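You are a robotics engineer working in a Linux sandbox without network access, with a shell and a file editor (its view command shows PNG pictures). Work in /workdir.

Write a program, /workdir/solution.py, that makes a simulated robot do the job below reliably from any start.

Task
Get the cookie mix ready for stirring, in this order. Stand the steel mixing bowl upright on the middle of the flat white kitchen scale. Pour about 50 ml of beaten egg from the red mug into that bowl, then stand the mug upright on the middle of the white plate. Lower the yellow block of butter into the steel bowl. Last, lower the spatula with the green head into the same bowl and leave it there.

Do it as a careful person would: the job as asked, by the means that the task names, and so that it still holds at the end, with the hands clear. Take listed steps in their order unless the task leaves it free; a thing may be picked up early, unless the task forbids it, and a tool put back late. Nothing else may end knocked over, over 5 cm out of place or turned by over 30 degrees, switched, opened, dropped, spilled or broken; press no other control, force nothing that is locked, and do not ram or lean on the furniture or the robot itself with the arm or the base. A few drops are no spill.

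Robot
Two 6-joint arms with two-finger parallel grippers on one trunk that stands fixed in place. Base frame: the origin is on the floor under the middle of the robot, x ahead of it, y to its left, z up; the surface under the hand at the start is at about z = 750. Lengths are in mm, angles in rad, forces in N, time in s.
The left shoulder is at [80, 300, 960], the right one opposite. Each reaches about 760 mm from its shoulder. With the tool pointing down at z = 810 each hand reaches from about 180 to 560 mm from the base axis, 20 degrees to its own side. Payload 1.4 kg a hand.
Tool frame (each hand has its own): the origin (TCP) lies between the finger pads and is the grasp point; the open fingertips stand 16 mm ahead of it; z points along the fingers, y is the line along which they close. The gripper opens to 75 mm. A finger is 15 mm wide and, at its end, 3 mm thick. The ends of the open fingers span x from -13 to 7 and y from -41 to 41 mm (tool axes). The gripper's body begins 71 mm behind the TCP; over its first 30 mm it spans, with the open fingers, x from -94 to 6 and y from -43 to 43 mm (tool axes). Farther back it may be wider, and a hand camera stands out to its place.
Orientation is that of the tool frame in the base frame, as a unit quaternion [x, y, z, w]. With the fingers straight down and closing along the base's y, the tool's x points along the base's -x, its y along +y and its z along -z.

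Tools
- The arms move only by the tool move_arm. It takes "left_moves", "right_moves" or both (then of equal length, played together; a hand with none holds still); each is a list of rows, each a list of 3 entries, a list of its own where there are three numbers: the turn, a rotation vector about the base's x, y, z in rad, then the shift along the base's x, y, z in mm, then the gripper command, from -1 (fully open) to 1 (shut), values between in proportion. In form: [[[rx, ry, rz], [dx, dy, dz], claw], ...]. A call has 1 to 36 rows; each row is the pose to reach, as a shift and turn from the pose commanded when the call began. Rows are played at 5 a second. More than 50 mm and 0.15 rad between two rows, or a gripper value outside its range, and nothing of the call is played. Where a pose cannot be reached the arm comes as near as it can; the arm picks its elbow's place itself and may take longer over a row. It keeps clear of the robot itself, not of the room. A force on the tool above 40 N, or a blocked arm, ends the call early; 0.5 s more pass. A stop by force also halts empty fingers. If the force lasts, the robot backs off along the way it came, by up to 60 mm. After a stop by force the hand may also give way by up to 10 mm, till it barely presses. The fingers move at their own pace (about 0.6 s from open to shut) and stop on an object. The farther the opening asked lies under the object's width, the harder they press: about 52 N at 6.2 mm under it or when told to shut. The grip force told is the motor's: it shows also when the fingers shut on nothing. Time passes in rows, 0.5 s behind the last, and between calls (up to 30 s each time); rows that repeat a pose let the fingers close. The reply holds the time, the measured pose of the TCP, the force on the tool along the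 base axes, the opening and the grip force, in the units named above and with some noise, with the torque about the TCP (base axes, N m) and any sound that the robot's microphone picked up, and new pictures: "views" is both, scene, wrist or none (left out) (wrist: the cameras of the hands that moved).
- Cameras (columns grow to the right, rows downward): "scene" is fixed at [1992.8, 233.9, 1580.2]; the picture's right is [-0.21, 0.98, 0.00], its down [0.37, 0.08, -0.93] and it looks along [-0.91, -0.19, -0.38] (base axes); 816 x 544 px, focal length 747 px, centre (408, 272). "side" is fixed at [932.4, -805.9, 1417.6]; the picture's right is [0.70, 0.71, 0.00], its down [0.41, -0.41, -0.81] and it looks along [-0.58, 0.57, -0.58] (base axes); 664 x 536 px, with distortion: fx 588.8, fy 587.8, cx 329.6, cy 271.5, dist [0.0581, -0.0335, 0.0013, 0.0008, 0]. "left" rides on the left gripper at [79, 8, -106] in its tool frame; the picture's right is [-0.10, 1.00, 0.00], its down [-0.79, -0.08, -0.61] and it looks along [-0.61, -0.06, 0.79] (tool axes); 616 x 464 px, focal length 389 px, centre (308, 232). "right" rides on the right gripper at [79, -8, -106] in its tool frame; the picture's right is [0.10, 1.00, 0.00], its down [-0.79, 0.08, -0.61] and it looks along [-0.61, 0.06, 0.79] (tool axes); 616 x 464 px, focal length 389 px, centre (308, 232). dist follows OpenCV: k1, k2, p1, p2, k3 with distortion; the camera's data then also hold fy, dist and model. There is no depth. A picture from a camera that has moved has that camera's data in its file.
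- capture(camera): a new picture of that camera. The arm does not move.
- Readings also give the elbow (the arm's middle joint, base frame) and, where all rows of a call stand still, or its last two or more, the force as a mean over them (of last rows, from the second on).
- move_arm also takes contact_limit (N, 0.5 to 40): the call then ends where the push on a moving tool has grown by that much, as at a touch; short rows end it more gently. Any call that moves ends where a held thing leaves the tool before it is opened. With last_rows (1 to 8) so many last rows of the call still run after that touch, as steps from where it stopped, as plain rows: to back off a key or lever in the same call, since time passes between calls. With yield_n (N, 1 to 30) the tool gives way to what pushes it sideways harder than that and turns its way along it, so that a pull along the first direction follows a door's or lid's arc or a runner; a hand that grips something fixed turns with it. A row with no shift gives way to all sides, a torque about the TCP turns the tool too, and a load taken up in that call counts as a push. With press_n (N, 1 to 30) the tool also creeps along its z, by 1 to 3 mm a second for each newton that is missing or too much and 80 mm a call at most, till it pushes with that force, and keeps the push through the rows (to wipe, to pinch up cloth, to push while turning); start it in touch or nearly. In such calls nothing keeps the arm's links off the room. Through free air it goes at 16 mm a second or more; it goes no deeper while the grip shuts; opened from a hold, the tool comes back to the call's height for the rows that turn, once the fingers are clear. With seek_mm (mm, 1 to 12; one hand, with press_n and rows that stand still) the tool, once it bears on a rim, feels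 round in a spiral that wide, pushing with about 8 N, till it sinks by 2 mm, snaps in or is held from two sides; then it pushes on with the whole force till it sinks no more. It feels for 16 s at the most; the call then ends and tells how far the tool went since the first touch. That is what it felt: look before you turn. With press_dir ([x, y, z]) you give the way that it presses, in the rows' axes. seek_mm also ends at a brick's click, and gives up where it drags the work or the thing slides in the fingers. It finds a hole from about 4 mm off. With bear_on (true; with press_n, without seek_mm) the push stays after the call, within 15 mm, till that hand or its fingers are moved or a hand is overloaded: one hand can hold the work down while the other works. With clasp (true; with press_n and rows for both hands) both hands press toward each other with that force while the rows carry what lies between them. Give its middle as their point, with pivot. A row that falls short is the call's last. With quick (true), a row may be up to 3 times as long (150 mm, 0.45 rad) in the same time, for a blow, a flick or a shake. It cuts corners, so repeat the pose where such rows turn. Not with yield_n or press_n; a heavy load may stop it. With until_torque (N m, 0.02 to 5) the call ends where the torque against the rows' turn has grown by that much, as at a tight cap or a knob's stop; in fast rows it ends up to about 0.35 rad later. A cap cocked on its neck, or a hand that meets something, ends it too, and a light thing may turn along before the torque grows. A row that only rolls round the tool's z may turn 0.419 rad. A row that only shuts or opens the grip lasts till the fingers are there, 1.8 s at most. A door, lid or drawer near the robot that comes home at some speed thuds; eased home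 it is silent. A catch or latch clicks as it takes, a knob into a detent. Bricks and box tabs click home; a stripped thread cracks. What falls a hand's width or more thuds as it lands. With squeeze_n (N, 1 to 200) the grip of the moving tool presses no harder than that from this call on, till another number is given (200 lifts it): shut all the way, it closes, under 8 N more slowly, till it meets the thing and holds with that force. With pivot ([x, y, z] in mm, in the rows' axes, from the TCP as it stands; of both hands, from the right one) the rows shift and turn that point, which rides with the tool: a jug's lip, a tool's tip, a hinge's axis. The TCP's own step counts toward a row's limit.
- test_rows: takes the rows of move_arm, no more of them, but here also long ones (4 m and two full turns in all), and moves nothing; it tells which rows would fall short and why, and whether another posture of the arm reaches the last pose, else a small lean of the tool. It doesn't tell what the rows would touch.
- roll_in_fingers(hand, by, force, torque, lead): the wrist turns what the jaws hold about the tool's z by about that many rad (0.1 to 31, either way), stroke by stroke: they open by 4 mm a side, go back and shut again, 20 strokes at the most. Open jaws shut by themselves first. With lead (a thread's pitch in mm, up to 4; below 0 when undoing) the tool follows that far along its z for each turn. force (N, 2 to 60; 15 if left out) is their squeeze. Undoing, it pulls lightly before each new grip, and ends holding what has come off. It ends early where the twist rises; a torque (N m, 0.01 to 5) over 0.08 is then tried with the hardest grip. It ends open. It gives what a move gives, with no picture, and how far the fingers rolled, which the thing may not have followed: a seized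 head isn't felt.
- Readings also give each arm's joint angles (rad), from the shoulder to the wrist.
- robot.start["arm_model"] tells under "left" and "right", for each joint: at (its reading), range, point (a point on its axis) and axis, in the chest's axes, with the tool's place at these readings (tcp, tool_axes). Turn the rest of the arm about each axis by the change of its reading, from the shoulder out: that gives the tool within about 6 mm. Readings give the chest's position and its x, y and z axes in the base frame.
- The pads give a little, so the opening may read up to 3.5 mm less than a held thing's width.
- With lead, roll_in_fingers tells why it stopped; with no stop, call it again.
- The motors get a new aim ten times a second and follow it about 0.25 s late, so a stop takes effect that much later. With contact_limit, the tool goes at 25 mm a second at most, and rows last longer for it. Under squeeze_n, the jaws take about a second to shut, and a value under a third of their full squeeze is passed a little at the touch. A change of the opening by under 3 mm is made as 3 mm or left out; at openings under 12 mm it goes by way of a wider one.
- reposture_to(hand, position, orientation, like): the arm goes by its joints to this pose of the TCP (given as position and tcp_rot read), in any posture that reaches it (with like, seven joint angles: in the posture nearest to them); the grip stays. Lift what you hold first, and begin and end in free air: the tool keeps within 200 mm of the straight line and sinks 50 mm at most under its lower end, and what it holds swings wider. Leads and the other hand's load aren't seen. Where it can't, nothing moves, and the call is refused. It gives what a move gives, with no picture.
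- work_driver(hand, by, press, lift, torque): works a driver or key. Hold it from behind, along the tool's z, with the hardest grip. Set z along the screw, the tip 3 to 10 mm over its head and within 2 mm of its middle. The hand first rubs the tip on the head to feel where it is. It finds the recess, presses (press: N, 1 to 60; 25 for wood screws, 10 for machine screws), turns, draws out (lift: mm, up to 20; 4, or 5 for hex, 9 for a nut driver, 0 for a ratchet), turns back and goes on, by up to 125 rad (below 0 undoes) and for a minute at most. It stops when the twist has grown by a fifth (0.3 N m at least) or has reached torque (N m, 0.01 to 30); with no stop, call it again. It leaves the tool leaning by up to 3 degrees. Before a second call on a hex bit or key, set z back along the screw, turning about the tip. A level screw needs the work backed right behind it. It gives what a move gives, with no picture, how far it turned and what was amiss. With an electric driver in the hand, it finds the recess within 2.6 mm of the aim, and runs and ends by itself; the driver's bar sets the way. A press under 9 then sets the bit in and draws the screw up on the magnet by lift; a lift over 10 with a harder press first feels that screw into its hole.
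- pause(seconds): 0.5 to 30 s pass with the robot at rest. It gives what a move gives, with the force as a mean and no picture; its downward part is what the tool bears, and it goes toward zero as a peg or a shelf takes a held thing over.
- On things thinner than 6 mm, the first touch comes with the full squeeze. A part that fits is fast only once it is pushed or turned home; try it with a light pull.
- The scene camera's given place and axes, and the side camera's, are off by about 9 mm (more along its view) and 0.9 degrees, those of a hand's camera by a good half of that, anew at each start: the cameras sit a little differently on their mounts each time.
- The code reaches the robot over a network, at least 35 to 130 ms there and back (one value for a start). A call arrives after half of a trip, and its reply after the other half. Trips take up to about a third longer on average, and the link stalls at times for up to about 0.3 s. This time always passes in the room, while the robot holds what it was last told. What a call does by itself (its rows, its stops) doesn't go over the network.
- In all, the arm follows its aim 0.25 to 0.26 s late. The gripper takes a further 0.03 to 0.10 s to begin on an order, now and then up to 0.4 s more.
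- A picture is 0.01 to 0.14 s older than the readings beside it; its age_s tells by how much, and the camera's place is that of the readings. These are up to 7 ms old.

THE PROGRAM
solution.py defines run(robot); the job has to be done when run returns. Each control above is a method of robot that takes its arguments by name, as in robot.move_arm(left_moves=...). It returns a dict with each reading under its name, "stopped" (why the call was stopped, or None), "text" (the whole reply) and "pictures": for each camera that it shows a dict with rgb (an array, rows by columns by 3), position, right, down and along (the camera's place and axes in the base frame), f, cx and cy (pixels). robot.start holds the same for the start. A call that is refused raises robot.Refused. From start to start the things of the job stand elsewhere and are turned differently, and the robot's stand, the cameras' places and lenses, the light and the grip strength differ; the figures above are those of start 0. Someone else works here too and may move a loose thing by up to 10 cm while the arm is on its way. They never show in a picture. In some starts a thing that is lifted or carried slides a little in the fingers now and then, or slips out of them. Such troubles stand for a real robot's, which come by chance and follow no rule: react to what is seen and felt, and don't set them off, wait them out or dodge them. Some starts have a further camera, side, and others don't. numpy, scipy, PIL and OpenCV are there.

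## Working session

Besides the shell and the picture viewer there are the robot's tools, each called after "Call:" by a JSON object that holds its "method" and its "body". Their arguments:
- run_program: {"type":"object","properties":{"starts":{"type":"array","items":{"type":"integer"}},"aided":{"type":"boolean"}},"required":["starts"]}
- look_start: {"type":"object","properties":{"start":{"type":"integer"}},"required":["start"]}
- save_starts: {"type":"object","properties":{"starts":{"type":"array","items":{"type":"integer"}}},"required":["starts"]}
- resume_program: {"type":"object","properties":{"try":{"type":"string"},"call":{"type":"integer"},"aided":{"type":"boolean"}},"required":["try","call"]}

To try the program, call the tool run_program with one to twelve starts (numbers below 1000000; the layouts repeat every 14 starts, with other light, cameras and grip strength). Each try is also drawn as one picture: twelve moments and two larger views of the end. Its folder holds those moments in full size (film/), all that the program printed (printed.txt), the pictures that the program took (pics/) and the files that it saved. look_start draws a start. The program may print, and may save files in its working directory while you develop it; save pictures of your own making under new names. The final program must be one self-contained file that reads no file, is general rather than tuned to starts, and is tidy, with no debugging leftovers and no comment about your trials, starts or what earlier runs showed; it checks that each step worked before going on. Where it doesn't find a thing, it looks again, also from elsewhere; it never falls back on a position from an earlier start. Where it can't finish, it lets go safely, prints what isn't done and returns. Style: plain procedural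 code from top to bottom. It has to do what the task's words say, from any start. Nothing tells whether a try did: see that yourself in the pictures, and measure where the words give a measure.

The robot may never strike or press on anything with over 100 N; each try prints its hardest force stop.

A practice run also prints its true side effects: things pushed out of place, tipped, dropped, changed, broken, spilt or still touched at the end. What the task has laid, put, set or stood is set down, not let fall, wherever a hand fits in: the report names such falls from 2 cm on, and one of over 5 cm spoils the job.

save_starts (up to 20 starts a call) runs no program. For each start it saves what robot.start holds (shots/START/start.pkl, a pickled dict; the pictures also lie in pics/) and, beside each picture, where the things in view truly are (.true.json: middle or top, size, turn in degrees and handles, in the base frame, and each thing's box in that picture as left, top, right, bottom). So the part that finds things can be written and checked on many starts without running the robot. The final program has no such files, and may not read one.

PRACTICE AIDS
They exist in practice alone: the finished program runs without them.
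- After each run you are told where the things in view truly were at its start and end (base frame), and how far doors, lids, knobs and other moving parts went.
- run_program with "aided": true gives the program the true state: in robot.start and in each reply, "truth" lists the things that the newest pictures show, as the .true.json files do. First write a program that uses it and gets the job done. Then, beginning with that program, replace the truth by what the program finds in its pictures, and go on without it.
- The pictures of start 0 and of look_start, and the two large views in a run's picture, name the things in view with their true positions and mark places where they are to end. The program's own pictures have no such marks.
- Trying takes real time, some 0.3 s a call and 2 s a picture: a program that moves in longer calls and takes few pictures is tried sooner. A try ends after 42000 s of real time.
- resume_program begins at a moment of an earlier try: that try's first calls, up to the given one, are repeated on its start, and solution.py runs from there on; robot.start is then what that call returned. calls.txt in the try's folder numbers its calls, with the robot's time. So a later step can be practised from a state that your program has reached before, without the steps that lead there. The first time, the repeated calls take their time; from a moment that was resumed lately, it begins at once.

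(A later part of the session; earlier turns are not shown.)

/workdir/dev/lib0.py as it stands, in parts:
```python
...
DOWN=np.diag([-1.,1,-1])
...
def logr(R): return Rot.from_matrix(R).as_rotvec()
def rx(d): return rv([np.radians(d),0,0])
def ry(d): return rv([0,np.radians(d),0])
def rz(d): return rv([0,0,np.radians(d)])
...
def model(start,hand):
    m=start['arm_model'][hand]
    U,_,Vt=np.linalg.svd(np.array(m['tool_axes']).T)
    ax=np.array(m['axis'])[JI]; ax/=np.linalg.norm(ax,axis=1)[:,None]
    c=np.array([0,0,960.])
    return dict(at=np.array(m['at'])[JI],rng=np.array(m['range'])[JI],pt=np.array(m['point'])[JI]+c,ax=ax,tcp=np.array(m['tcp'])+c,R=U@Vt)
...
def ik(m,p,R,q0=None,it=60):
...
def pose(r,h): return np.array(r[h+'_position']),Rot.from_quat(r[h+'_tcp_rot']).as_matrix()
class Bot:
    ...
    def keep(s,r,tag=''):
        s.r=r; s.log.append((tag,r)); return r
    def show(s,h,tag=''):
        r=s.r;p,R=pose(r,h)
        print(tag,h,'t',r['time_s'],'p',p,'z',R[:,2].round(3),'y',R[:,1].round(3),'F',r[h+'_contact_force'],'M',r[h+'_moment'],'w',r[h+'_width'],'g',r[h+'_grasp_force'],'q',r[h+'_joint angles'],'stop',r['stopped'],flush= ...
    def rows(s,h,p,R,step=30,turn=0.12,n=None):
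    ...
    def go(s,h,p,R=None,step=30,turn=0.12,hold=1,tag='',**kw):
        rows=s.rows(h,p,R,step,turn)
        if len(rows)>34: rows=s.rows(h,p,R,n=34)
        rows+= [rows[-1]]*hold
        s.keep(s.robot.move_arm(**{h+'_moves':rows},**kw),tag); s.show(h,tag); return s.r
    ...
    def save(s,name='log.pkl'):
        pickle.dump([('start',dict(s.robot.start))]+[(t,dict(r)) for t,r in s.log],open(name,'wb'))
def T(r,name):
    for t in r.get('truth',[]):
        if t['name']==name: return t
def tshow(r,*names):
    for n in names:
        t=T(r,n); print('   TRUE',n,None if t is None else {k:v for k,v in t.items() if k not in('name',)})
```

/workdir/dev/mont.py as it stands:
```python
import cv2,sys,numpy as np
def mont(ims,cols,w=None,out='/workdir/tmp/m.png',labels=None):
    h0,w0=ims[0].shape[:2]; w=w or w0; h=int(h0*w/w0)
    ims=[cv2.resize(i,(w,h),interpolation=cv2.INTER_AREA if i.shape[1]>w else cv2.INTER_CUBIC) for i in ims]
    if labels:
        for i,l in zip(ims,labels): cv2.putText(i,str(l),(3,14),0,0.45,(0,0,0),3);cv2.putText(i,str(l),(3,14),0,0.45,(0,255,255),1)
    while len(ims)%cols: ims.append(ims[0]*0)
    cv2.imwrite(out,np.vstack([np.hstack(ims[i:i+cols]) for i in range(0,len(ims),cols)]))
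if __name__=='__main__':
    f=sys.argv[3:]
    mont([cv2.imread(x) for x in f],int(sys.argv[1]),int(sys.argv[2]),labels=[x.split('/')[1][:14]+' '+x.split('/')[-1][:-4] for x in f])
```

```bash
cd /workdir; ls runs/003_start3/pics/*.png | tr '\n' ' '; python3 dev/mont.py 3 520 $(ls runs/003_start3/pics/*.png | tail -n +5 | tail -12)
```

```text
runs/003_start3/pics/000_left.png runs/003_start3/pics/000_right.png runs/003_start3/pics/000_scene.png runs/003_start3/pics/000_side.png runs/003_start3/pics/006_left.png runs/003_start3/pics/008_left.png runs/003_start3/pics/008_scene.png runs/003_start3/pics/009_left.png runs/003_start3/pics/009_scene.png runs/003_start3/pics/010_left.png runs/003_start3/pics/010_scene.png runs/003_start3/pics/011_left.png runs/003_start3/pics/011_scene.png runs/003_start3/pics/012_side.png runs/003_start3/pics/013_left.png runs/003_start3/pics/013_scene.png runs/003_start3/pics/014_side.png runs/003_start3/pics/015_right.png 
```

View /workdir/tmp/m.png

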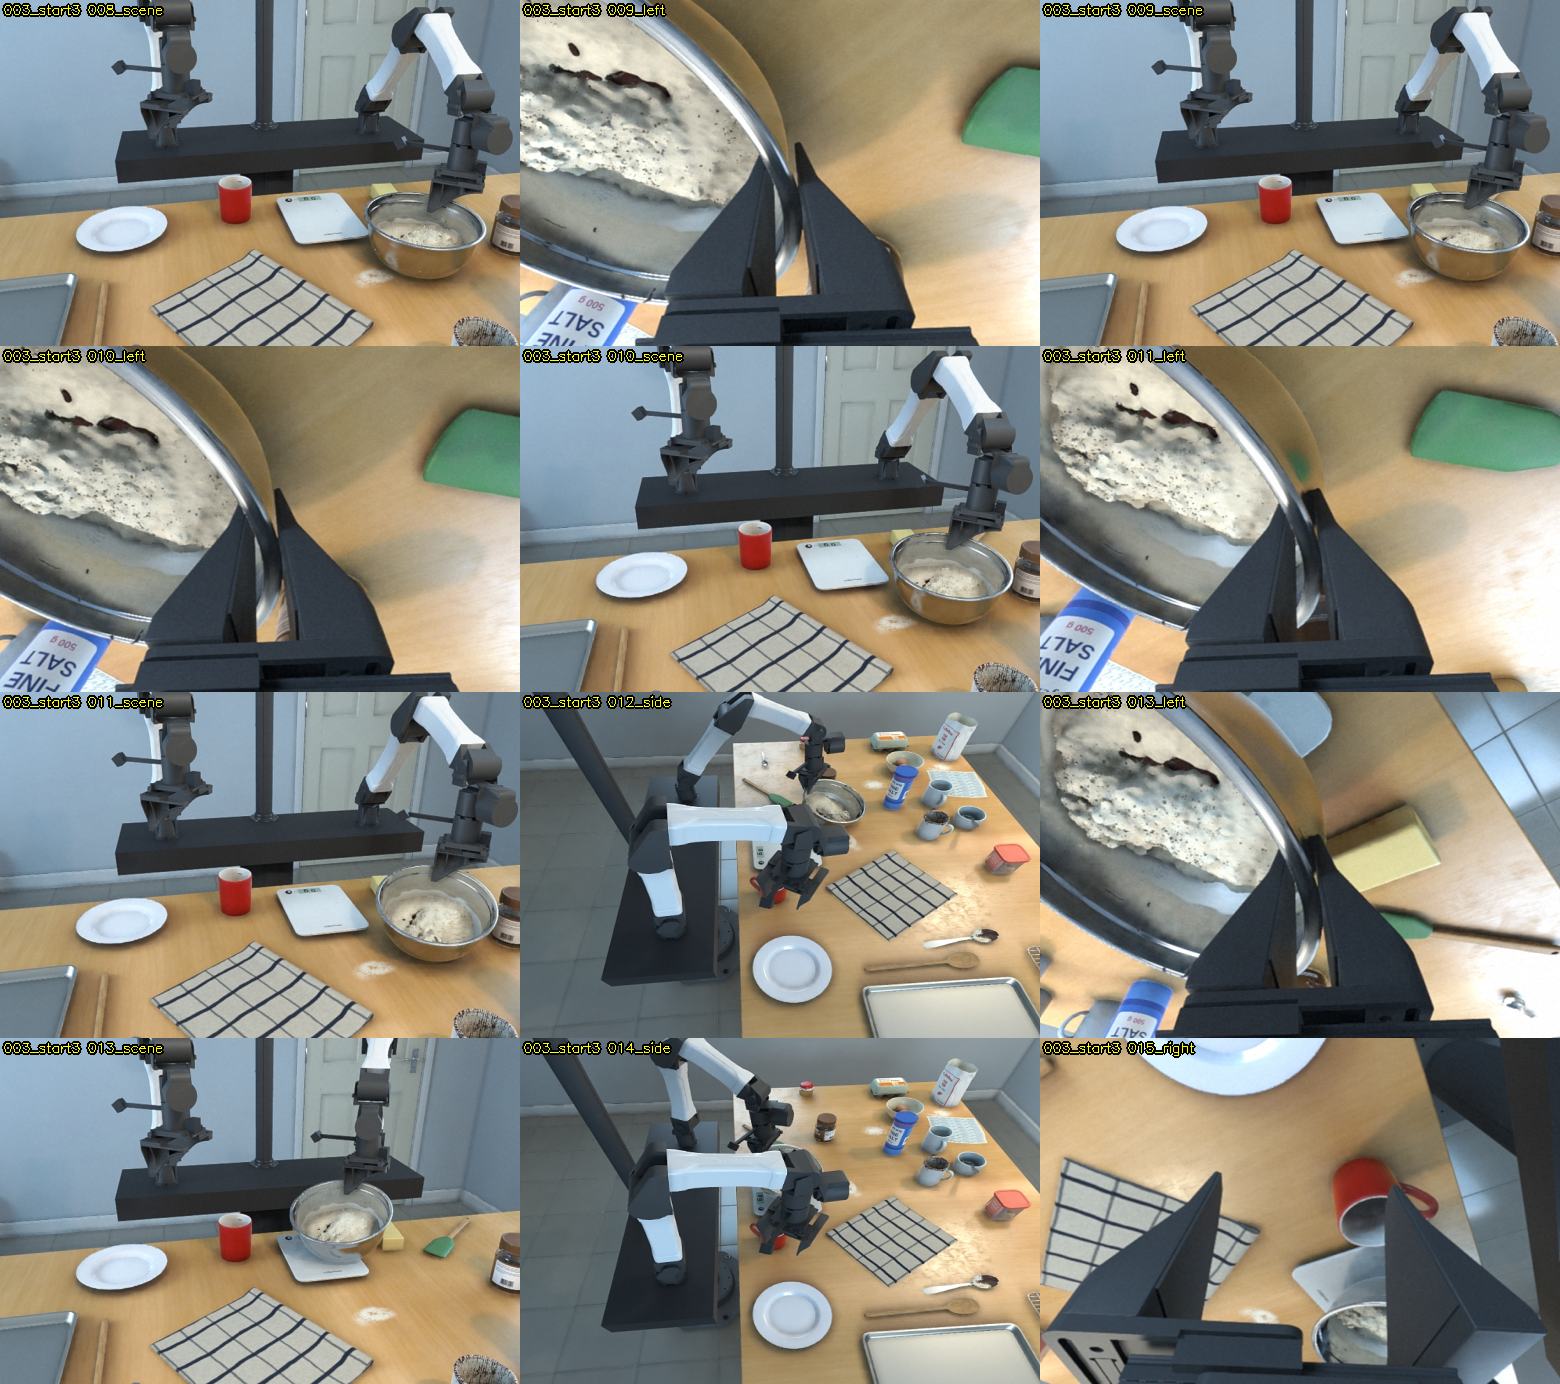

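```bash
cd /workdir; cat > dev/vis0.py <<'E'
import numpy as np, cv2, pickle
from scipy.spatial.transform import Rotation as Rot
from scipy.optimize import least_squares
from scipy.ndimage import map_coordinates
from lib0 import *
def cam_of(p):
    R=np.array([p['right'],p['down'],p['along']]).T
    U,_,Vt=np.linalg.svd(R)
    return np.array(p['position'],float),U@Vt
def proj(p,C,R,P):
    X=(np.asarray(P,float)-C)@R
    z=np.maximum(X[...,2],1); x=X[...,0]/z;y=X[...,1]/z
    if 'dist' in p:
        k1,k2,p1,p2,k3=p['dist'];r2=np.minimum(x*x+y*y,1.5);g=1+k1*r2+k2*r2**2+k3*r2**3
        x,y=x*g+2*p1*x*y+p2*(r2+2*x*x),y*g+p1*(r2+2*y*y)+2*p2*x*y
    return np.stack([p['cx']+p['f']*x,p['cy']+p.get('fy',p['f'])*y],-1)
def circle(c,r,n=72):
    a=np.arange(n)*2*np.pi/n
    return np.array(c)+r*np.c_[np.cos(a),np.sin(a),0*a]
def rrect(a,b,r,step=6):
    pts=[]
    for k,(cx,cy) in enumerate([(a-r,b-r),(-a+r,b-r),(-a+r,-b+r),(a-r,-b+r)]):
        t=np.radians(np.linspace(k*90,k*90+90,12))
        pts+=list(np.c_[cx+r*np.cos(t),cy+r*np.sin(t)])
    pts=np.array(pts+[pts[0]]); s=np.r_[0,np.cumsum(np.linalg.norm(np.diff(pts,axis=0),axis=1))]
    u=np.linspace(0,s[-1],int(s[-1]/step),endpoint=False)
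    return np.c_[np.interp(u,s,pts[:,0]),np.interp(u,s,pts[:,1]),0*u]
def truth_curves(tr):
    d={t['name']:t for t in tr};out={}
    if 'kitchen scale' in d:
        t=d['kitchen scale'];out['scale']=rrect(110,85,16)@rz(t['yaw']+90).T+[*t['centre'][:2],768]
    if 'side plate' in d: out['plate']=circle([*d['side plate']['centre'][:2],771],100)
    if 'mug' in d: out['mug']=circle([*d['mug']['centre'][:2],844],39)
    if 'steel mixing bowl' in d: out['bowl']=circle([*d['steel mixing bowl']['centre'][:2],849],117)
    if 'butter' in d:
        t=d['butter'];out['butter']=rrect(50,27.5,2)@rz(t['yaw']).T+[*t['centre'][:2],785]
    return out
def draw(img,uv,col=(0,255,0)):
    for u in uv:
        if abs(u).max()<3000: cv2.circle(img,(int(u[0]*16),int(u[1]*16)),16,col,-1,cv2.LINE_AA,4)
E
cat > tmp/t2.py <<'E'
import sys; sys.path.insert(0,'dev')
from vis0 import *; from mont import mont
L=pickle.load(open('runs/002_start0/log.pkl','rb'))
cv=truth_curves(L[0][1]['truth']); ims=[]
for t,r in L[1:]:
    for n,p in r['pictures'].items():
        if n=='scene': continue
        C,R=cam_of(p); im=p['rgb'][...,::-1].copy()
        for k,P in cv.items(): draw(im,proj(p,C,R,P))
        ims.append(im)
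mont([ims[i] for i in (1,2,3,7,8,9)],3,500)
E
python3 tmp/t2.py
```

```text
(no output)
```

View /workdir/tmp/m.png

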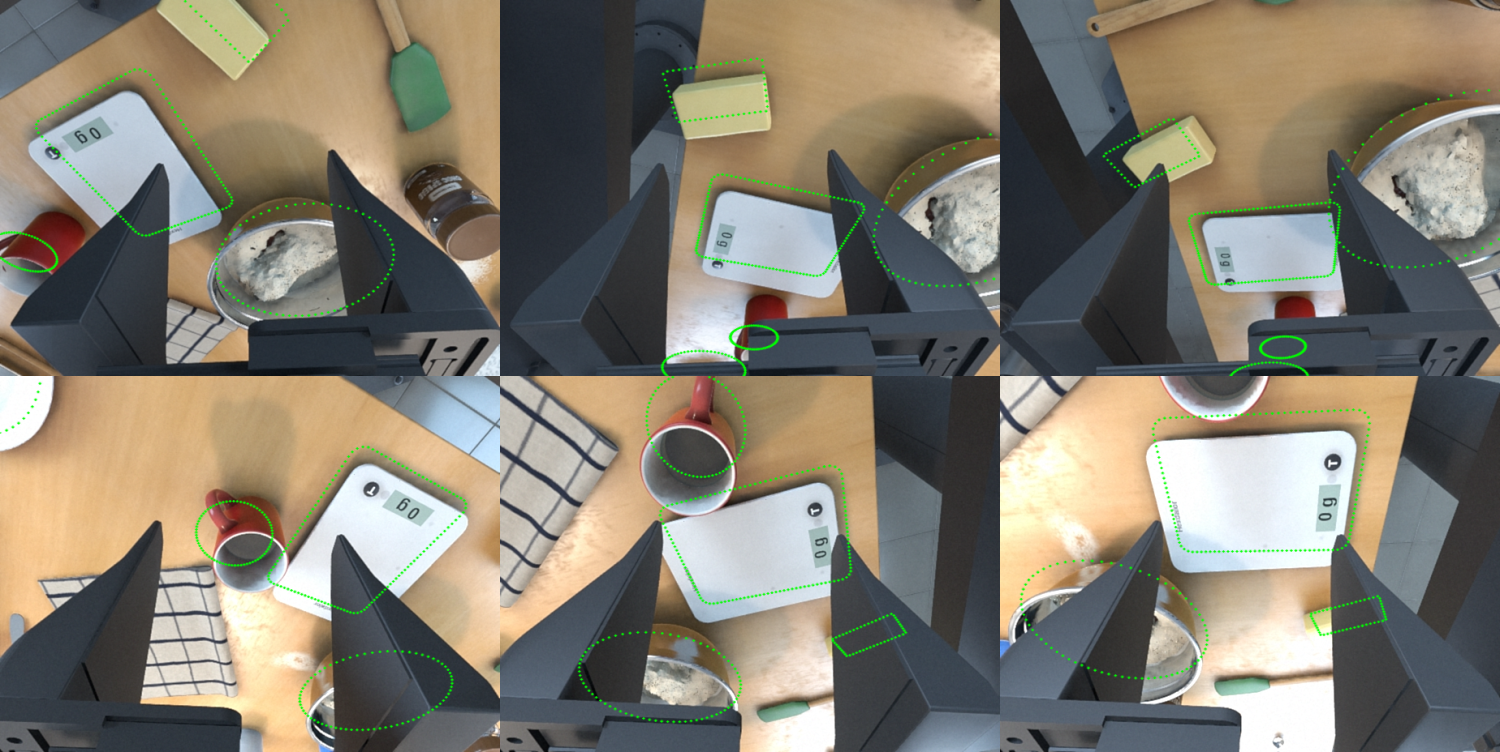

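```bash
cd /workdir; cat >> dev/lib0.py <<'E'
CAMP={'left':np.array([79,8,-106.]),'right':np.array([79,-8,-106.])}
def lookat(h,target,yaw,tilt,z,roll=0,up=14):
    R=rz(yaw)@ry(-tilt)@rx(roll)@DOWN
    s=1 if h=='left' else -1
    along=np.array([-0.61,-0.06*s,0.79]);down=np.array([-0.79,-0.08*s,-0.61])
    d=R@(along-np.tan(np.radians(up))*down)
    cz=z+(R@CAMP[h])[2]
    C=np.array(target)-d*(target[2]-cz)/d[2]
    return C-R@CAMP[h],R
E
cat > tmp/body.py <<'E'
def run(robot):
    b=Bot(robot)
    rng=np.random.default_rng(int(robot.start['left_position'][0]*10))
    s=np.array(T(robot.start,'kitchen scale')['centre'],float)
    b.go('left',[350,350,1000],DOWN);b.go('right',[350,-350,1000],DOWN)
    for h,sg in (('left',-1),('right',1)):
        m=model(robot.start,h); P=[]
        while len(P)<14:
            yaw=sg*rng.uniform(-40,150);tilt=rng.uniform(-15,40);z=rng.uniform(920,1060);roll=rng.uniform(-25,25)
            p,R=lookat(h,s,yaw,tilt,z,roll,up=rng.uniform(10,16))
            q,e,mg=ik(m,p,R)
            if e<1 and mg>0.12 and p[0]>230 and (p+R@CAMP[h])[0]>170 and abs(q[0])<1.2: P.append((yaw*sg,p,R))
        P.sort(key=lambda a:a[0])
        for _,p,R in P:
            b.go(h,p,R,hold=3,step=40,turn=0.14,views='wrist')
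        b.go(h,[350,-sg*200,1000],rz(sg*50)@DOWN,step=45,turn=0.14)
        b.go(h,[350,-sg*350,1000],DOWN)
    b.save()
E
cat dev/lib0.py tmp/body.py > solution.py
```

```text
(no output)
```

Call:
{"method": "run_program", "body": {"starts": [0,4,9,21], "aided": true}}

```text
start 0: the program ran to its end; ended at 71 s after 34 calls; force stops 0; side effects: none; picture: runs/004_start0/film.png
truly, at the start (base frame, mm): steel mixing bowl middle [570.0, 150.0, 801.0], turned -90.0 degrees; kitchen scale pan top [398.0, 0.0, 768.0], turned -90.0 degrees; mug middle [392.0, -173.0, 797.0], turned -120.0 degrees; side plate middle [351.0, -496.0, 761.0], turned 72.0 degrees; butter middle [256.0, 198.0, 768.0], turned 22.0 degrees; silicone spatula middle [339.0, 364.0, 756.0], turned 8.0 degrees; lid middle [570.0, 370.0, 853.0], turned -80.0 degrees; choc spread jar middle [570.0, 370.0, 805.0], turned -80.0 degrees; kitchen scale middle [380.0, 0.0, 759.0], turned -90.0 degrees; checked tea towel middle [679.0, -207.0, 752.0], its own corners [[620.0, -395.0, 751.0], [619.0, -394.0, 753.0], [874.0, -235.0, 753.0], [875.0, -236.0, 751.0]], 51% lying open; teaspoon middle [350.0, 650.0, 757.0], turned -90.0 degrees; wooden spoon middle [680.0, -475.0, 758.0], turned 2.0 degrees; salt drum lid middle [814.0, 255.0, 928.0], turned -65.0 degrees; salt drum middle [814.0, 255.0, 840.0], turned -65.0 degrees
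truly, at the end (base frame, mm): steel mixing bowl middle [570.0, 150.0, 801.0], turned -90.0 degrees; kitchen scale pan top [398.0, 0.0, 768.0], turned -90.0 degrees; mug middle [392.0, -173.0, 797.0], turned -120.0 degrees; side plate middle [351.0, -496.0, 761.0], turned 72.0 degrees; butter middle [256.0, 198.0, 768.0], turned 22.0 degrees; silicone spatula middle [339.0, 364.0, 756.0], turned 8.0 degrees; lid middle [570.0, 370.0, 853.0], turned -80.0 degrees; choc spread jar middle [570.0, 370.0, 805.0], turned -80.0 degrees; teaspoon middle [350.0, 650.0, 757.0], turned -90.0 degrees; kitchen scale tare button middle [294.0, -55.0, 769.0], slid to -0.0 (shut 0.0, open 2.0); kitchen scale middle [380.0, 0.0, 759.0], turned -90.0 degrees; checked tea towel middle [679.0, -207.0, 752.0], its own corners [[620.0, -395.0, 751.0], [619.0, -394.0, 753.0], [874.0, -235.0, 753.0], [875.0, -236.0, 751.0]], 51% lying open; wooden spoon middle [680.0, -475.0, 758.0], turned 2.0 degrees
truly, parts that move: kitchen scale tare button slides from 0 (shut) to 2 (open) mm: -0 at the start, -0 to -0 on the way, -0 at the end
.1 q [0.536, 0.002, 0.0, 1.789, 1.134, 1.414, -0.276] stop None
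 right t 48.2 p [ 284.3 -116.9 1014.4] z [ 0.184  0.176 -0.967] y [-0.803  0.594 -0.045] F [-0.7, -0.8, -1.9] M [0.02, 0.04, 0.05] w 75.0 g 0.1 q [0.712, 0.0, 0.0, 1.677, 1.208, 1.559, -0.227] stop None
 right t 50.2 p [387.  -76.5 933.8] z [-0.114  0.24  -0.964] y [-0.832  0.507  0.225] F [-8.2, -4.4, -2.3] M [0.01, -0.05, 0.0] w 75.0 g 0.0 q [0.538, 0.634, 0.0, 1.171, 1.312, 1.304, -0.468] stop None
 right t 51.8 p [ 354.7 -108.6  935.5] z [ 0.013  0.306 -0.952] y [-0.866  0.479  0.142] F [3.0, 2.3, 1.2] M [-0.02, 0.01, -0.06] w 75.0 g 0.1 q [0.511, 0.302, 0.0, 1.642, 1.03, 1.307, -0.511] stop None
 right t 54.2 p [309.2 -69.8 986.2] z [ 0.306 -0.071 -0.949] y [-0.952 -0.031 -0.305] F [2.7, 2.6, 0.4] M [0.07, 0.02, 0.01] w 75.0 g 0.0 q [0.965, 0.255, 0.0, 1.562, 1.204, 1.868, -0.644] stop None
 right t 56.2 p [ 384.8 -165.4  933. ] z [ 0.072  0.411 -0.909] y [-0.994 -0.044 -0.099] F [-3.4, -0.2, -1.5] M [-0.06, -0.06, -0.02] w 75.0 g 0.1 q [0.33, 0.164, 0.0, 1.831, 0.929, 1.196, -1.264] stop None
 right t 57.9 p [ 381.4 -158.1  981.3] z [ 0.098  0.231 -0.968] y [-0.979 -0.154 -0.136] F [-3.8, -2.2, -3.2] M [0.07, 0.0, -0.08] w 75.0 g 0.0 q [0.457, 0.169, 0.0, 1.625, 1.154, 1.407, -1.269] stop None
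 right t 59.6 p [361.8 -69.  941.4] z [ 0.192  0.1   -0.976] y [-0.951 -0.227 -0.21 ] F [0.2, -0.6, 1.2] M [-0.01, 0.03, 0.04] w 75.0 g 0.1 q [0.78, 0.307, 0.0, 1.635, 0.99, 1.635, -1.035] stop None
 right t 61.2 p [ 345.2 -100.8  941.6] z [ 0.337  0.171 -0.926] y [-0.869 -0.322 -0.376] F [1.4, 3.4, 0.7] M [0.02, 0.05, -0.04] w 75.0 g 0.0 q [0.782, 0.031, 0.0, 2.011, 0.728, 1.688, -1.173] stop None
 right t 63.2 p [377.8 -32.6 969.8] z [ 0.254 -0.129 -0.959] y [-0.813 -0.566 -0.139] F [-2.1, -3.5, -2.7] M [0.1, 0.03, -0.05] w 75.0 g 0.1 q [0.909, 0.536, 0.0, 1.255, 1.293, 1.854, -1.258] stop None
 right t 65.0 p [ 356.1  -74.9 1007.6] z [ 0.363  0.069 -0.929] y [-0.625 -0.722 -0.297] F [1.2, 3.7, 0.9] M [-0.01, 0.01, -0.04] w 75.0 g 0.0 q [0.871, 0.094, 0.0, 1.716, 1.033, 1.808, -1.557] stop None
 right t 68.2 p [ 348.6 -201.2 1002.7] z [ 0.015 -0.004 -1.   ] y [-0.773  0.634 -0.014] F [-3.3, -1.4, -1.3] M [-0.06, -0.06, 0.01] w 75.0 g 0.0 q [0.401, 0.265, 0.0, 1.431, 1.431, 1.58, -0.483] stop None
 right t 70.6 p [ 347.  -350.2 1000.3] z [ 0.002  0.004 -1.   ] y [0.002 1.    0.004] F [-3.8, 0.5, -1.3] M [-0.06, -0.04, 0.04] w 75.0 g 0.1 q [-0.152, 0.243, 0.0, 1.471, 1.426, 1.567, -0.15] stop None

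start 4: the program ran to its end; ended at 74 s after 34 calls; force stops 0; side effects: none; picture: runs/004_start4/film.png
truly, at the start (base frame, mm): steel mixing bowl middle [570.0, 250.0, 801.0], turned -90.0 degrees; kitchen scale pan top [398.0, 100.0, 768.0], turned -90.0 degrees; mug middle [293.0, -89.0, 797.0], turned 49.0 degrees; side plate middle [387.0, -330.0, 761.0], turned -90.0 degrees; butter middle [320.0, 273.0, 768.0], turned -148.0 degrees; silicone spatula middle [380.0, 400.0, 756.0], turned 0.0 degrees; kitchen scale middle [380.0, 100.0, 759.0], turned -90.0 degrees; lid middle [570.0, 470.0, 853.0], turned -80.0 degrees; choc spread jar middle [570.0, 470.0, 805.0], turned -80.0 degrees; kitchen scale tare button middle [294.0, 45.0, 769.0], slid to -0.0 (shut 0.0, open 2.0); wooden spoon middle [680.0, -375.0, 758.0], turned 2.0 degrees; checked tea towel middle [679.0, -107.0, 752.0], its own corners [[620.0, -295.0, 751.0], [619.0, -294.0, 753.0], [874.0, -135.0, 753.0], [875.0, -136.0, 751.0]], 51% lying open; baking tray middle [700.0, -565.0, 759.0], turned 0.0 degrees; salt drum middle [814.0, 355.0, 840.0], turned -65.0 degrees; teaspoon middle [350.0, 750.0, 757.0], turned -90.0 degrees
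truly, at the end (base frame, mm): steel mixing bowl middle [570.0, 250.0, 801.0], turned -90.0 degrees; kitchen scale pan top [398.0, 100.0, 768.0], turned -90.0 degrees; mug middle [293.0, -89.0, 797.0], turned 49.0 degrees; side plate middle [387.0, -330.0, 761.0], turned -90.0 degrees; butter middle [320.0, 273.0, 768.0], turned -148.0 degrees; silicone spatula middle [380.0, 400.0, 756.0], turned 0.0 degrees; lid middle [570.0, 470.0, 853.0], turned -80.0 degrees; choc spread jar middle [570.0, 470.0, 805.0], turned -80.0 degrees; kitchen scale middle [380.0, 100.0, 759.0], turned -90.0 degrees; kitchen scale tare button middle [294.0, 45.0, 769.0], slid to -0.0 (shut 0.0, open 2.0); wooden spoon middle [680.0, -375.0, 758.0], turned 2.0 degrees
truly, parts that move: kitchen scale tare button slides from 0 (shut) to 2 (open) mm: -0 at the start, -0 to -0 on the way, -0 at the end
 75.0 g 0.0 q [0.513, 0.038, 0.0, 2.005, 0.742, 1.124, -0.084] stop None
 right t 50.9 p [315.7  10.9 968.4] z [ 0.289  0.067 -0.955] y [-0.956  0.08  -0.284] F [-2.5, -5.3, -2.3] M [0.08, 0.0, -0.04] w 75.0 g 0.0 q [1.023, 0.449, 0.0, 1.339, 1.138, 1.785, -0.501] stop None
 right t 52.7 p [ 328.7   10.  1004.3] z [ 0.295  0.012 -0.955] y [-0.943 -0.161 -0.293] F [-2.6, -5.2, -2.1] M [0.04, -0.01, 0.0] w 75.0 g 0.0 q [1.028, 0.515, 0.0, 1.119, 1.34, 1.822, -0.726] stop None
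 right t 54.9 p [410.7 -94.8 929.5] z [-0.014  0.529 -0.849] y [-0.981 -0.172 -0.09 ] F [-0.4, 0.4, 0.5] M [-0.02, -0.01, -0.04] w 75.0 g 0.0 q [0.421, 0.354, 0.0, 1.625, 0.929, 1.061, -1.288] stop None
 right t 57.3 p [305.6  54.  948.8] z [ 0.424 -0.021 -0.905] y [-0.862 -0.315 -0.397] F [-0.1, 0.0, 0.9] M [0.0, 0.06, 0.02] w 75.0 g 0.1 q [1.183, 0.593, 0.0, 1.269, 1.124, 1.984, -0.735] stop None
 right t 59.1 p [355.2  16.9 936.8] z [ 0.243  0.165 -0.956] y [-0.917 -0.281 -0.282] F [2.1, 3.0, 0.0] M [-0.03, 0.02, -0.05] w 75.0 g 0.0 q [0.941, 0.463, 0.0, 1.45, 0.948, 1.669, -0.951] stop None
 right t 61.1 p [ 433.9  -86.4 1000. ] z [-0.     0.4   -0.916] y [-0.875 -0.444 -0.193] F [-4.8, -1.8, -2.3] M [-0.01, -0.04, 0.0] w 75.0 g 0.0 q [0.476, 0.447, 0.0, 1.197, 1.302, 1.208, -1.562] stop None
 right t 63.2 p [363.6  -5.1 935.1] z [ 0.298  0.226 -0.928] y [-0.791 -0.486 -0.372] F [2.8, 3.7, 0.9] M [0.0, 0.06, 0.07] w 75.0 g 0.1 q [0.908, 0.309, 0.0, 1.709, 0.752, 1.667, -1.239] stop None
 right t 65.0 p [430.6  12.6 958.6] z [ 0.054  0.263 -0.963] y [-0.648 -0.725 -0.234] F [-5.7, -4.3, -1.3] M [0.03, -0.04, -0.02] w 75.0 g 0.1 q [0.735, 0.628, 0.0, 1.091, 1.201, 1.41, -1.676] stop None
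 right t 66.6 p [397.3  70.9 923. ] z [ 0.037  0.095 -0.995] y [-0.607 -0.789 -0.098] F [-4.7, -6.4, -1.5] M [0.04, 0.01, 0.02] w 75.0 g 0.0 q [0.911, 0.902, 0.0, 0.752, 1.391, 1.541, -1.574] stop None
 right t 68.6 p [439.7 -52.3 987.3] z [ 0.003  0.374 -0.927] y [-0.629 -0.72  -0.292] F [2.0, 2.1, 0.6] M [-0.06, -0.06, -0.04] w 75.0 g 0.0 q [0.548, 0.464, 0.0, 1.234, 1.234, 1.246, -1.878] stop None
 right t 71.8 p [ 351.8 -195.3 1003.5] z [ 0.013  0.004 -1.   ] y [-0.781  0.625 -0.008] F [4.4, 2.8, 2.1] M [0.02, -0.07, 0.07] w 75.0 g 0.0 q [0.412, 0.286, 0.0, 1.401, 1.442, 1.571, -0.483] stop None
 right t 74.2 p [ 347.7 -350.8 1002.9] z [ 0.002 -0.006 -1.   ] y [ 0.004  1.    -0.006] F [-3.3, 1.0, -2.3] M [-0.04, 0.0, 0.03] w 75.0 g 0.1 q [-0.148, 0.244, 0.0, 1.457, 1.435, 1.578, -0.147] stop None

start 9: the program ran to its end; ended at 71 s after 34 calls; force stops 0; side effects: none; picture: runs/004_start9/film.png
truly, at the start (base frame, mm): steel mixing bowl middle [520.0, 200.0, 801.0], turned -90.0 degrees; kitchen scale pan top [348.0, 50.0, 768.0], turned -90.0 degrees; mug middle [299.0, -165.0, 797.0], turned -106.0 degrees; side plate middle [302.0, -405.0, 761.0], turned 118.0 degrees; butter middle [308.0, 226.0, 768.0], turned 13.0 degrees; silicone spatula middle [349.0, 452.0, 756.0], turned 52.0 degrees; lid middle [520.0, 420.0, 853.0], turned -80.0 degrees; choc spread jar middle [520.0, 420.0, 805.0], turned -80.0 degrees; kitchen scale middle [330.0, 50.0, 759.0], turned -90.0 degrees; checked tea towel middle [629.0, -157.0, 752.0], its own corners [[570.0, -345.0, 751.0], [569.0, -344.0, 753.0], [824.0, -185.0, 753.0], [825.0, -186.0, 751.0]], 51% lying open; wooden spoon middle [630.0, -425.0, 758.0], turned 2.0 degrees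; kitchen scale tare button middle [244.0, -5.0, 769.0], slid to -0.0 (shut 0.0, open 2.0); salt drum lid middle [764.0, 305.0, 928.0], turned -65.0 degrees; salt drum middle [764.0, 305.0, 840.0], turned -65.0 degrees; teaspoon middle [300.0, 700.0, 757.0], turned -90.0 degrees; tablespoon middle [760.0, -356.0, 754.0], turned -174.0 degrees
truly, at the end (base frame, mm): steel mixing bowl middle [520.0, 200.0, 801.0], turned -90.0 degrees; kitchen scale pan top [348.0, 50.0, 768.0], turned -90.0 degrees; mug middle [299.0, -165.0, 797.0], turned -106.0 degrees; side plate middle [302.0, -405.0, 761.0], turned 118.0 degrees; butter middle [308.0, 226.0, 768.0], turned 13.0 degrees; silicone spatula middle [349.0, 452.0, 756.0], turned 52.0 degrees; lid middle [520.0, 420.0, 853.0], turned -80.0 degrees; choc spread jar middle [520.0, 420.0, 805.0], turned -80.0 degrees; kitchen scale middle [330.0, 50.0, 759.0], turned -90.0 degrees; wooden spoon middle [630.0, -425.0, 758.0], turned 2.0 degrees; teaspoon middle [300.0, 700.0, 757.0], turned -90.0 degrees; checked tea towel middle [629.0, -157.0, 752.0], its own corners [[570.0, -345.0, 751.0], [569.0, -344.0, 753.0], [824.0, -185.0, 753.0], [825.0, -186.0, 751.0]], 51% lying open; salt drum lid middle [764.0, 305.0, 928.0], turned -65.0 degrees; kitchen scale tare button middle [244.0, -5.0, 769.0], slid to -0.0 (shut 0.0, open 2.0)
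truly, parts that move: kitchen scale tare button slides from 0 (shut) to 2 (open) mm: -0 at the start, -0 to -0 on the way, -0 at the end
.2 q [0.419, 0.093, 0.0, 1.74, 1.23, 1.182, -0.473] stop None
 right t 49.5 p [ 269.3 -183.8 1008.6] z [ 0.028  0.364 -0.931] y [-0.906  0.402  0.131] F [1.9, 1.7, 2.0] M [0.01, -0.01, -0.03] w 74.9 g 0.0 q [0.393, -0.161, 0.0, 1.85, 1.276, 1.237, -0.707] stop None
 right t 51.2 p [ 257.  -110.7 1007. ] z [ 0.175  0.17  -0.97 ] y [-0.955  0.269 -0.125] F [-1.9, -3.3, -2.8] M [0.05, 0.03, 0.04] w 74.9 g 0.1 q [0.85, -0.07, 0.0, 1.777, 1.19, 1.592, -0.463] stop None
 right t 52.8 p [ 331.9  -98.3 1013.7] z [-0.026  0.253 -0.967] y [-0.974  0.213  0.082] F [-3.9, -3.2, -1.5] M [-0.04, -0.03, -0.05] w 74.9 g 0.0 q [0.613, 0.278, 0.0, 1.356, 1.382, 1.347, -0.719] stop None
 right t 54.6 p [ 372.9 -112.   936.1] z [-0.201  0.345 -0.917] y [-0.973  0.04   0.228] F [-2.4, -0.1, 0.9] M [-0.12, 0.0, -0.03] w 74.9 g 0.0 q [0.456, 0.482, 0.0, 1.398, 1.295, 1.162, -1.042] stop None
 right t 56.4 p [ 389.3 -201.3  943.3] z [-0.081  0.494 -0.866] y [-0.978 -0.208 -0.027] F [4.3, 1.2, 0.9] M [-0.07, 0.03, -0.03] w 74.9 g 0.0 q [0.161, 0.265, 0.0, 1.67, 1.21, 1.047, -1.63] stop None
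 right t 58.0 p [ 339.  -234.8  978.2] z [ 0.151  0.514 -0.845] y [-0.937 -0.198 -0.288] F [1.6, 2.3, 0.6] M [-0.05, 0.03, -0.07] w 74.9 g 0.0 q [0.07, -0.18, 0.0, 2.026, 1.079, 1.045, -1.726] stop None
 right t 59.9 p [ 309.  -133.7  953.1] z [ 0.193  0.506 -0.841] y [-0.911 -0.226 -0.345] F [1.5, -0.1, 1.5] M [0.0, 0.06, 0.07] w 74.9 g 0.2 q [0.534, -0.265, 0.0, 2.224, 0.717, 1.227, -1.281] stop None
 right t 62.1 p [324.5  -8.6 939.6] z [ 0.195  0.181 -0.964] y [-0.631 -0.729 -0.264] F [-0.9, -1.3, 0.5] M [0.0, 0.07, -0.02] w 74.9 g 0.1 q [0.97, 0.248, 0.0, 1.744, 0.887, 1.63, -1.461] stop None
 right t 63.7 p [318.5 -40.9 971.1] z [ 0.294  0.224 -0.929] y [-0.583 -0.728 -0.36 ] F [0.6, 2.5, 0.6] M [-0.02, 0.03, -0.02] w 74.9 g 0.1 q [0.956, 0.037, 0.0, 1.904, 0.838, 1.681, -1.515] stop None
 right t 65.3 p [352.4  -6.  992.2] z [ 0.208  0.1   -0.973] y [-0.487 -0.852 -0.192] F [-4.1, -3.1, -1.6] M [0.02, -0.03, -0.04] w 74.9 g 0.0 q [0.937, 0.328, 0.0, 1.44, 1.168, 1.679, -1.682] stop None
 right t 68.7 p [ 352.8 -198.1  995.7] z [-0.004  0.003 -1.   ] y [-0.772  0.635  0.004] F [-0.8, -1.2, -2.1] M [0.02, -0.07, 0.04] w 74.9 g 0.0 q [0.4, 0.298, 0.0, 1.417, 1.428, 1.569, -0.483] stop None
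 right t 71.0 p [ 347.3 -349.9 1001.9] z [ 0.002 -0.002 -1.   ] y [-0.002  1.    -0.002] F [-3.2, 0.8, -2.6] M [0.06, 0.03, 0.04] w 74.9 g 0.1 q [-0.148, 0.243, 0.0, 1.464, 1.431, 1.571, -0.15] stop None

start 21: the program ran to its end; ended at 75 s after 34 calls; force stops 0; side effects: none; picture: runs/004_start21/film.png
truly, at the start (base frame, mm): steel mixing bowl middle [620.0, 250.0, 801.0], turned -90.0 degrees; kitchen scale pan top [448.0, 100.0, 768.0], turned -90.0 degrees; mug middle [420.0, -77.0, 797.0], turned 25.0 degrees; side plate middle [383.0, -336.0, 761.0], turned 72.0 degrees; butter middle [415.0, 324.0, 768.0], turned 64.0 degrees; silicone spatula middle [451.0, 519.0, 756.0], turned 57.0 degrees; kitchen scale middle [430.0, 100.0, 759.0], turned -90.0 degrees; lid middle [620.0, 470.0, 853.0], turned -80.0 degrees; kitchen scale tare button middle [344.0, 45.0, 769.0], slid to -0.0 (shut 0.0, open 2.0); choc spread jar middle [620.0, 470.0, 805.0], turned -80.0 degrees; wooden spoon middle [730.0, -375.0, 758.0], turned 2.0 degrees; checked tea towel middle [729.0, -107.0, 752.0], its own corners [[670.0, -295.0, 751.0], [669.0, -294.0, 753.0], [924.0, -135.0, 753.0], [925.0, -136.0, 751.0]], 51% lying open; teaspoon middle [400.0, 750.0, 757.0], turned -90.0 degrees
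truly, at the end (base frame, mm): steel mixing bowl middle [620.0, 250.0, 801.0], turned -90.0 degrees; kitchen scale pan top [448.0, 100.0, 768.0], turned -90.0 degrees; mug middle [420.0, -77.0, 797.0], turned 25.0 degrees; side plate middle [383.0, -336.0, 761.0], turned 72.0 degrees; butter middle [415.0, 324.0, 768.0], turned 64.0 degrees; silicone spatula middle [451.0, 519.0, 756.0], turned 57.0 degrees; lid middle [620.0, 470.0, 853.0], turned -80.0 degrees; kitchen scale middle [430.0, 100.0, 759.0], turned -90.0 degrees; choc spread jar middle [620.0, 470.0, 805.0], turned -80.0 degrees; kitchen scale tare button middle [344.0, 45.0, 769.0], slid to -0.0 (shut 0.0, open 2.0); teaspoon middle [400.0, 750.0, 757.0], turned -90.0 degrees
truly, parts that move: kitchen scale tare button slides from 0 (shut) to 2 (open) mm: -0 at the start, -0 to -0 on the way, -0 at the end
1 g 0.1 q [0.747, -0.087, 0.0, 1.677, 1.201, 1.503, 0.028] stop None
 right t 50.1 p [385.6  19.2 944.2] z [ 0.08   0.256 -0.963] y [-0.675  0.725  0.136] F [-6.1, -3.8, -2.2] M [0.0, -0.07, -0.06] w 75.1 g 0.1 q [0.724, 0.71, 0.0, 0.997, 1.201, 1.431, 0.009] stop None
 right t 52.3 p [ 265.3  -58.4 1047.8] z [ 0.266  0.081 -0.961] y [-0.789  0.59  -0.169] F [2.0, 0.9, 1.2] M [0.05, 0.01, 0.04] w 75.1 g 0.1 q [0.958, 0.166, 0.0, 1.367, 1.386, 1.744, -0.01] stop None
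 right t 54.3 p [318.7  25.5 974. ] z [ 0.322  0.044 -0.946] y [-0.783  0.575 -0.24 ] F [-2.7, -4.9, -1.3] M [-0.05, 0.07, 0.06] w 75.1 g 0.1 q [0.998, 0.534, 0.0, 1.175, 1.211, 1.82, 0.005] stop None
 right t 56.8 p [ 315.4 -171.8  969.5] z [ 0.23   0.51  -0.829] y [-0.88   0.472  0.047] F [1.2, 1.4, 1.1] M [-0.02, 0.01, -0.08] w 75.1 g 0.0 q [0.309, -0.211, 0.0, 2.096, 0.831, 1.141, -0.661] stop None
 right t 58.6 p [303.  -64.5 931.1] z [ 0.412  0.448 -0.794] y [-0.832  0.541 -0.126] F [1.5, -1.4, -0.4] M [0.02, -0.01, 0.13] w 75.1 g 0.0 q [0.789, -0.134, 0.0, 2.241, 0.38, 1.546, -0.239] stop None
 right t 61.0 p [ 449.8 -121.5  918.2] z [ 0.06   0.573 -0.817] y [-0.947 -0.226 -0.228] F [-4.2, -0.1, -1.1] M [-0.01, -0.02, -0.08] w 75.1 g 0.1 q [0.311, 0.382, 0.0, 1.656, 0.826, 1.014, -1.482] stop None
 right t 63.2 p [387.6  58.1 922. ] z [ 0.365  0.053 -0.929] y [-0.84  -0.41  -0.354] F [-0.5, 0.0, 0.9] M [0.02, 0.04, -0.01] w 75.1 g 0.0 q [1.002, 0.71, 0.0, 1.166, 1.011, 1.854, -1.038] stop None
 right t 65.0 p [362.8  44.  964.6] z [ 0.442  0.054 -0.895] y [-0.689 -0.619 -0.378] F [3.0, 4.3, 2.2] M [0.03, 0.1, 0.0] w 75.1 g 0.2 q [1.066, 0.513, 0.0, 1.36, 0.984, 1.941, -1.237] stop None
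 right t 66.8 p [449.3  41.9 942.1] z [ 0.149  0.185 -0.971] y [-0.619 -0.749 -0.237] F [-4.8, -5.3, -1.9] M [0.02, -0.03, -0.08] w 75.1 g 0.0 q [0.798, 0.778, 0.0, 0.922, 1.203, 1.548, -1.651] stop None
 right t 68.7 p [ 433.    25.  1035.1] z [ 0.319  0.068 -0.945] y [-0.495 -0.839 -0.227] F [-0.4, -1.4, -2.2] M [0.07, 0.0, -0.04] w 75.1 g 0.0 q [0.871, 0.679, 0.0, 0.777, 1.422, 1.773, -1.737] stop None
 right t 72.1 p [ 351.9 -198.9 1005.3] z [-0.006 -0.025 -1.   ] y [-0.779  0.627 -0.011] F [4.1, 2.2, 1.5] M [-0.08, -0.01, 0.02] w 75.1 g 0.2 q [0.41, 0.309, 0.0, 1.37, 1.477, 1.592, -0.482] stop None
 right t 74.5 p [ 345.9 -349.6 1002.1] z [ 0.008 -0.006 -1.   ] y [-0.002  1.    -0.006] F [-3.2, 0.8, -2.1] M [-0.03, 0.04, 0.05] w 75.1 g 0.1 q [-0.147, 0.232, 0.0, 1.477, 1.424, 1.576, -0.148] stop None
```

```bash
cd /workdir; sed -i "s/'stop',r\['stopped'\],flush=True)/'stop',r['stopped'],file=LOG,flush=True)/; s/t=T(r,n); print('   TRUE',n,None if t is None else {k:v for k,v in t.items() if k not in('name',)})/t=T(r,n); print('   TRUE',n,None if t is None else {k:v for k,v in t.items() if k not in('name','size')},file=LOG,flush=True)/" dev/lib0.py
sed -i "s/^DOWN=.*/DOWN=np.diag([-1.,1,-1])\nLOG=open('out.txt','w')/" dev/lib0.py
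cat >> dev/vis0.py <<'E'
def finger_mask(rgb,hand):
    m=np.zeros(rgb.shape[:2],np.uint8)
    g=cv2.GaussianBlur(rgb,(0,0),1.5).max(2)
    m[(g<95)]=1; m[:170]=0
    m=cv2.morphologyEx(m,cv2.MORPH_OPEN,np.ones((7,7)))
    n,l=cv2.connectedComponents(m); keep=np.unique(l[-5:]); keep=keep[keep>0]
    m=np.isin(l,keep).astype(np.uint8); m[390:]=1
    return cv2.dilate(m,np.ones((11,11)))>0
def closed_normals(uv):
    t=np.roll(uv,-1,0)-np.roll(uv,1,0); t/=np.linalg.norm(t,axis=1)[:,None]+1e-9
    n=np.c_[t[:,1],-t[:,0]]
    if ((uv-uv.mean(0))*n).sum()<0: n=-n
    return n
def samp(img,uv):
    uv=np.asarray(uv,np.float32); sh=uv.shape[:-1]
    u=uv.reshape(sh[0],-1,2)
    return cv2.remap(img,u[...,0],u[...,1],cv2.INTER_LINEAR,borderMode=cv2.BORDER_REPLICATE).reshape(sh+img.shape[2:])
def inside(img,uv,m=3):
    return (uv[...,0]>m)&(uv[...,1]>m)&(uv[...,0]<img.shape[1]-1-m)&(uv[...,1]<img.shape[0]-1-m)
def find_edges(F,uv,n,w,bad,thr=4):
    s=np.arange(-w-1,w+1.01,0.5)
    pts=uv[:,None]+s[None,:,None]*n[:,None]
    v=samp(F,pts); g=(v[:,:-4]-v[:,4:])/2; sc=s[2:-2]
    gg=g*np.exp(-0.5*(sc/(w*0.9))**2)
    k=gg[:,1:-1].argmax(1)+1; i=np.arange(len(uv))
    a,b,c=g[i,k-1],g[i,k],g[i,k+1]
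    off=sc[k]+0.5*np.clip(0.5*(a-c)/np.minimum(a-2*b+c,-1e-6),-1,1)
    e=uv+off[:,None]*n
    ok=(b>thr)&(b>=a)&(b>=c)&inside(F,e)&(samp(bad.astype(np.float32),e[:,None])[:,0]<0.1)
    return e,ok
def track_scale(p,hand,P,extra=()):
    rgb=p['rgb'].astype(np.float32); F=cv2.GaussianBlur(rgb[...,2],(0,0),0.8); bad=finger_mask(p['rgb'],hand)
    C,R=cam_of(p)
    Fs=cv2.GaussianBlur(F,(0,0),3); gx=cv2.Sobel(Fs,-1,1,0)/8; gy=cv2.Sobel(Fs,-1,0,1)/8; G=np.dstack([gx,gy]); G[bad]=0
    G=G/np.maximum(np.linalg.norm(G,axis=2,keepdims=True),5)
    best=(-1e9,)
    for a in np.radians(np.arange(-8,8.1,0.6)):
      for b_ in np.radians(np.arange(-8,8.1,0.6)):
        for c in np.radians([-4,-2,0,2,4]):
            R2=R@cv2.Rodrigues(np.array([a,b_,c]))[0]; uv=proj(p,C,R2,P[::3]); n=closed_normals(uv)
            sc=-((samp(G,uv[:,None])[:,0]*n).sum(1)*inside(F,uv)).sum()
            if sc>best[0]: best=(sc,np.array([a,b_,c,0,0,0]))
    x=best[1]
    f=lambda x,P:proj(p,C+x[3:],R@cv2.Rodrigues(x[:3])[0],P)
    for w in (10,7,4,3,2,2):
        uv=f(x,P); n=closed_normals(uv); e,ok=find_edges(F,uv,n,w,bad)
        r=least_squares(lambda x:np.r_[((f(x,P)-e)*n).sum(1)[ok],x[3:]/30,x[:3]/0.1],x,loss='soft_l1',f_scale=0.5,x_scale=[.01]*3+[3]*3); x=r.x
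    res=((f(x,P)-e)*n).sum(1)
    return C+x[3:],R@cv2.Rodrigues(x[:3])[0],e,n,ok&(abs(res)<1.5),res
E
cat > tmp/t3.py <<'E'
import sys; sys.path.insert(0,'dev')
from vis0 import *; from mont import mont
out=[]
for s in (0,4,9,21):
    L=pickle.load(open(f'runs/004_start{s}/log.pkl','rb'))
    cv=truth_curves(L[0][1]['truth']); ims=[]
    for t,r in L[1:]:
        for h,p in r['pictures'].items():
            C,R,e,n,ok,res=track_scale(p,h,cv['scale'])
            C0,R0=cam_of(p); Rt=pose(r,h)[1]
            im=p['rgb'][...,::-1].copy()
            for k,P in cv.items(): draw(im,proj(p,C,R,P))
            draw(im,e[ok],(0,0,255)); ims.append(im)
            out.append(dict(s=s,h=h,r=r,p=p,C=C,R=R,e=e,n=n,ok=ok,cv=cv,start=L[0][1]))
            if s==0: print(s,h,ok.sum(),res[ok].std().round(2),'dC',(C-C0).round(1),'dR world',np.degrees(logr(R@R0.T)).round(1),'tool',np.degrees(Rt.T@logr(R@R0.T)).round(1))
    mont(ims,6,300,f'tmp/m{s}.png')
pickle.dump(out,open('tmp/cal.pkl','wb'))
E
time python3 tmp/t3.py
```

```text
0 left 72 0.24 dC [5.2 2.  1.6] dR world [4.3 3.1 0.2] tool [-3.5  3.9 -0.8]
0 left 88 0.27 dC [5.8 4.4 3.3] dR world [4.6 2.5 0.2] tool [-2.8  4.5 -0.2]
0 left 73 0.18 dC [9.4 6.4 5.6] dR world [ 4.8  2.2 -0.3] tool [-2.9  4.4  0.3]
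0 left 93 0.14 dC [15.3 12.9  5.1] dR world [ 4.7  1.2 -0.6] tool [-3.2  3.1  1.9]
0 left 87 0.26 dC [ 4.2 -5.6 10.8] dR world [ 2.6  4.6 -0.4] tool [ 1.5  4.8 -1.6]
0 left 88 0.28 dC [ 5.1 -0.3  7.4] dR world [4.4 3.4 0.2] tool [ 0.2  5.5 -0.5]
0 left 84 0.25 dC [ 7.5 -2.2 13.2] dR world [ 4.7  3.8 -0.5] tool [ 1.3  5.9 -0.4]
0 left 83 0.16 dC [ 9.5  0.3 10.6] dR world [ 5.3  2.6 -0.2] tool [0.4 5.9 0.5]
0 left 84 0.16 dC [14.4  5.4  8.8] dR world [ 5.5  0.7 -0.3] tool [-1.1  5.   2.1]
0 left 82 0.24 dC [13.4 -1.9  1.8] dR world [ 5.3  3.3 -0.3] tool [5.6 2.7 0. ]
0 left 86 0.18 dC [14.  -3.1 -0.5] dR world [ 4.6  3.6 -1. ] tool [ 5.7  1.8 -0.2]
0 left 91 0.19 dC [16.8 -5.2  4.5] dR world [ 6.3  1.9 -0.1] tool [5.3 3.  2.5]
0 left 79 0.19 dC [14.6 -1.3 -2.2] dR world [ 5.1  3.2 -0.5] tool [ 6.   1.1 -0.1]
0 left 83 0.3 dC [17.7 -0.6  1.8] dR world [ 5.9  1.6 -0.2] tool [5.4 2.2 1.8]
0 right 76 0.16 dC [ 11.4  -8.5 -10. ] dR world [-3.5  2.6  0. ] tool [ 4.3  0.7 -0. ]
0 right 80 0.23 dC [7.5 1.3 2.6] dR world [-3.1  3.4  0.2] tool [0.4 4.6 0.7]
0 right 82 0.22 dC [ 9.1 -0.8  1.7] dR world [-3.3  3.  -0. ] tool [0.3 4.4 0.4]
0 right 80 0.22 dC [5.  2.6 1.1] dR world [-3.1  3.3 -0. ] tool [-0.3  4.5  0.5]
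0 right 87 0.34 dC [ 9.3 -0.7  1.7] dR world [-3.7  3.3  0.1] tool [-0.6  4.9 -0.2]
0 right 74 0.22 dC [8.7 1.9 2.8] dR world [-3.   3.5  0.4] tool [-1.3  4.4  0.8]
0 right 68 0.21 dC [7.1 2.9 2.5] dR world [-3.2  3.9  0.3] tool [-1.7  4.7  0.9]
0 right 89 0.31 dC [12.1 -0.4 -0.7] dR world [-4.7  2.6 -0. ] tool [-2.6  4.4 -1.6]
0 right 73 0.23 dC [ 5.2  0.5 -3.6] dR world [-1.8  4.3  0.5] tool [-4.3  1.5  1.1]
0 right 77 0.25 dC [ 7.6  4.4 -1.7] dR world [-3.   4.4  0.3] tool [-4.8  2.2  0.5]
0 right 72 0.25 dC [10.2 -0.1 -2.9] dR world [-4.2  3.5  0.3] tool [-4.4  3.2 -0.7]
0 right 75 0.26 dC [ 7.1  2.  -5.4] dR world [-4.3  3.1  0.3] tool [-4.4  2.6 -1.2]
0 right 88 0.25 dC [ 9.3  0.7 -5.2] dR world [-4.8  2.6 -0.2] tool [-4.7  2.5 -1.4]
0 right 85 0.18 dC [ 6.6  1.9 -9.9] dR world [-4.6  2.7  0.3] tool [-5.   0.8 -1.7]
real	0m33.831s
user	0m33.374s
sys	0m0.609s
```

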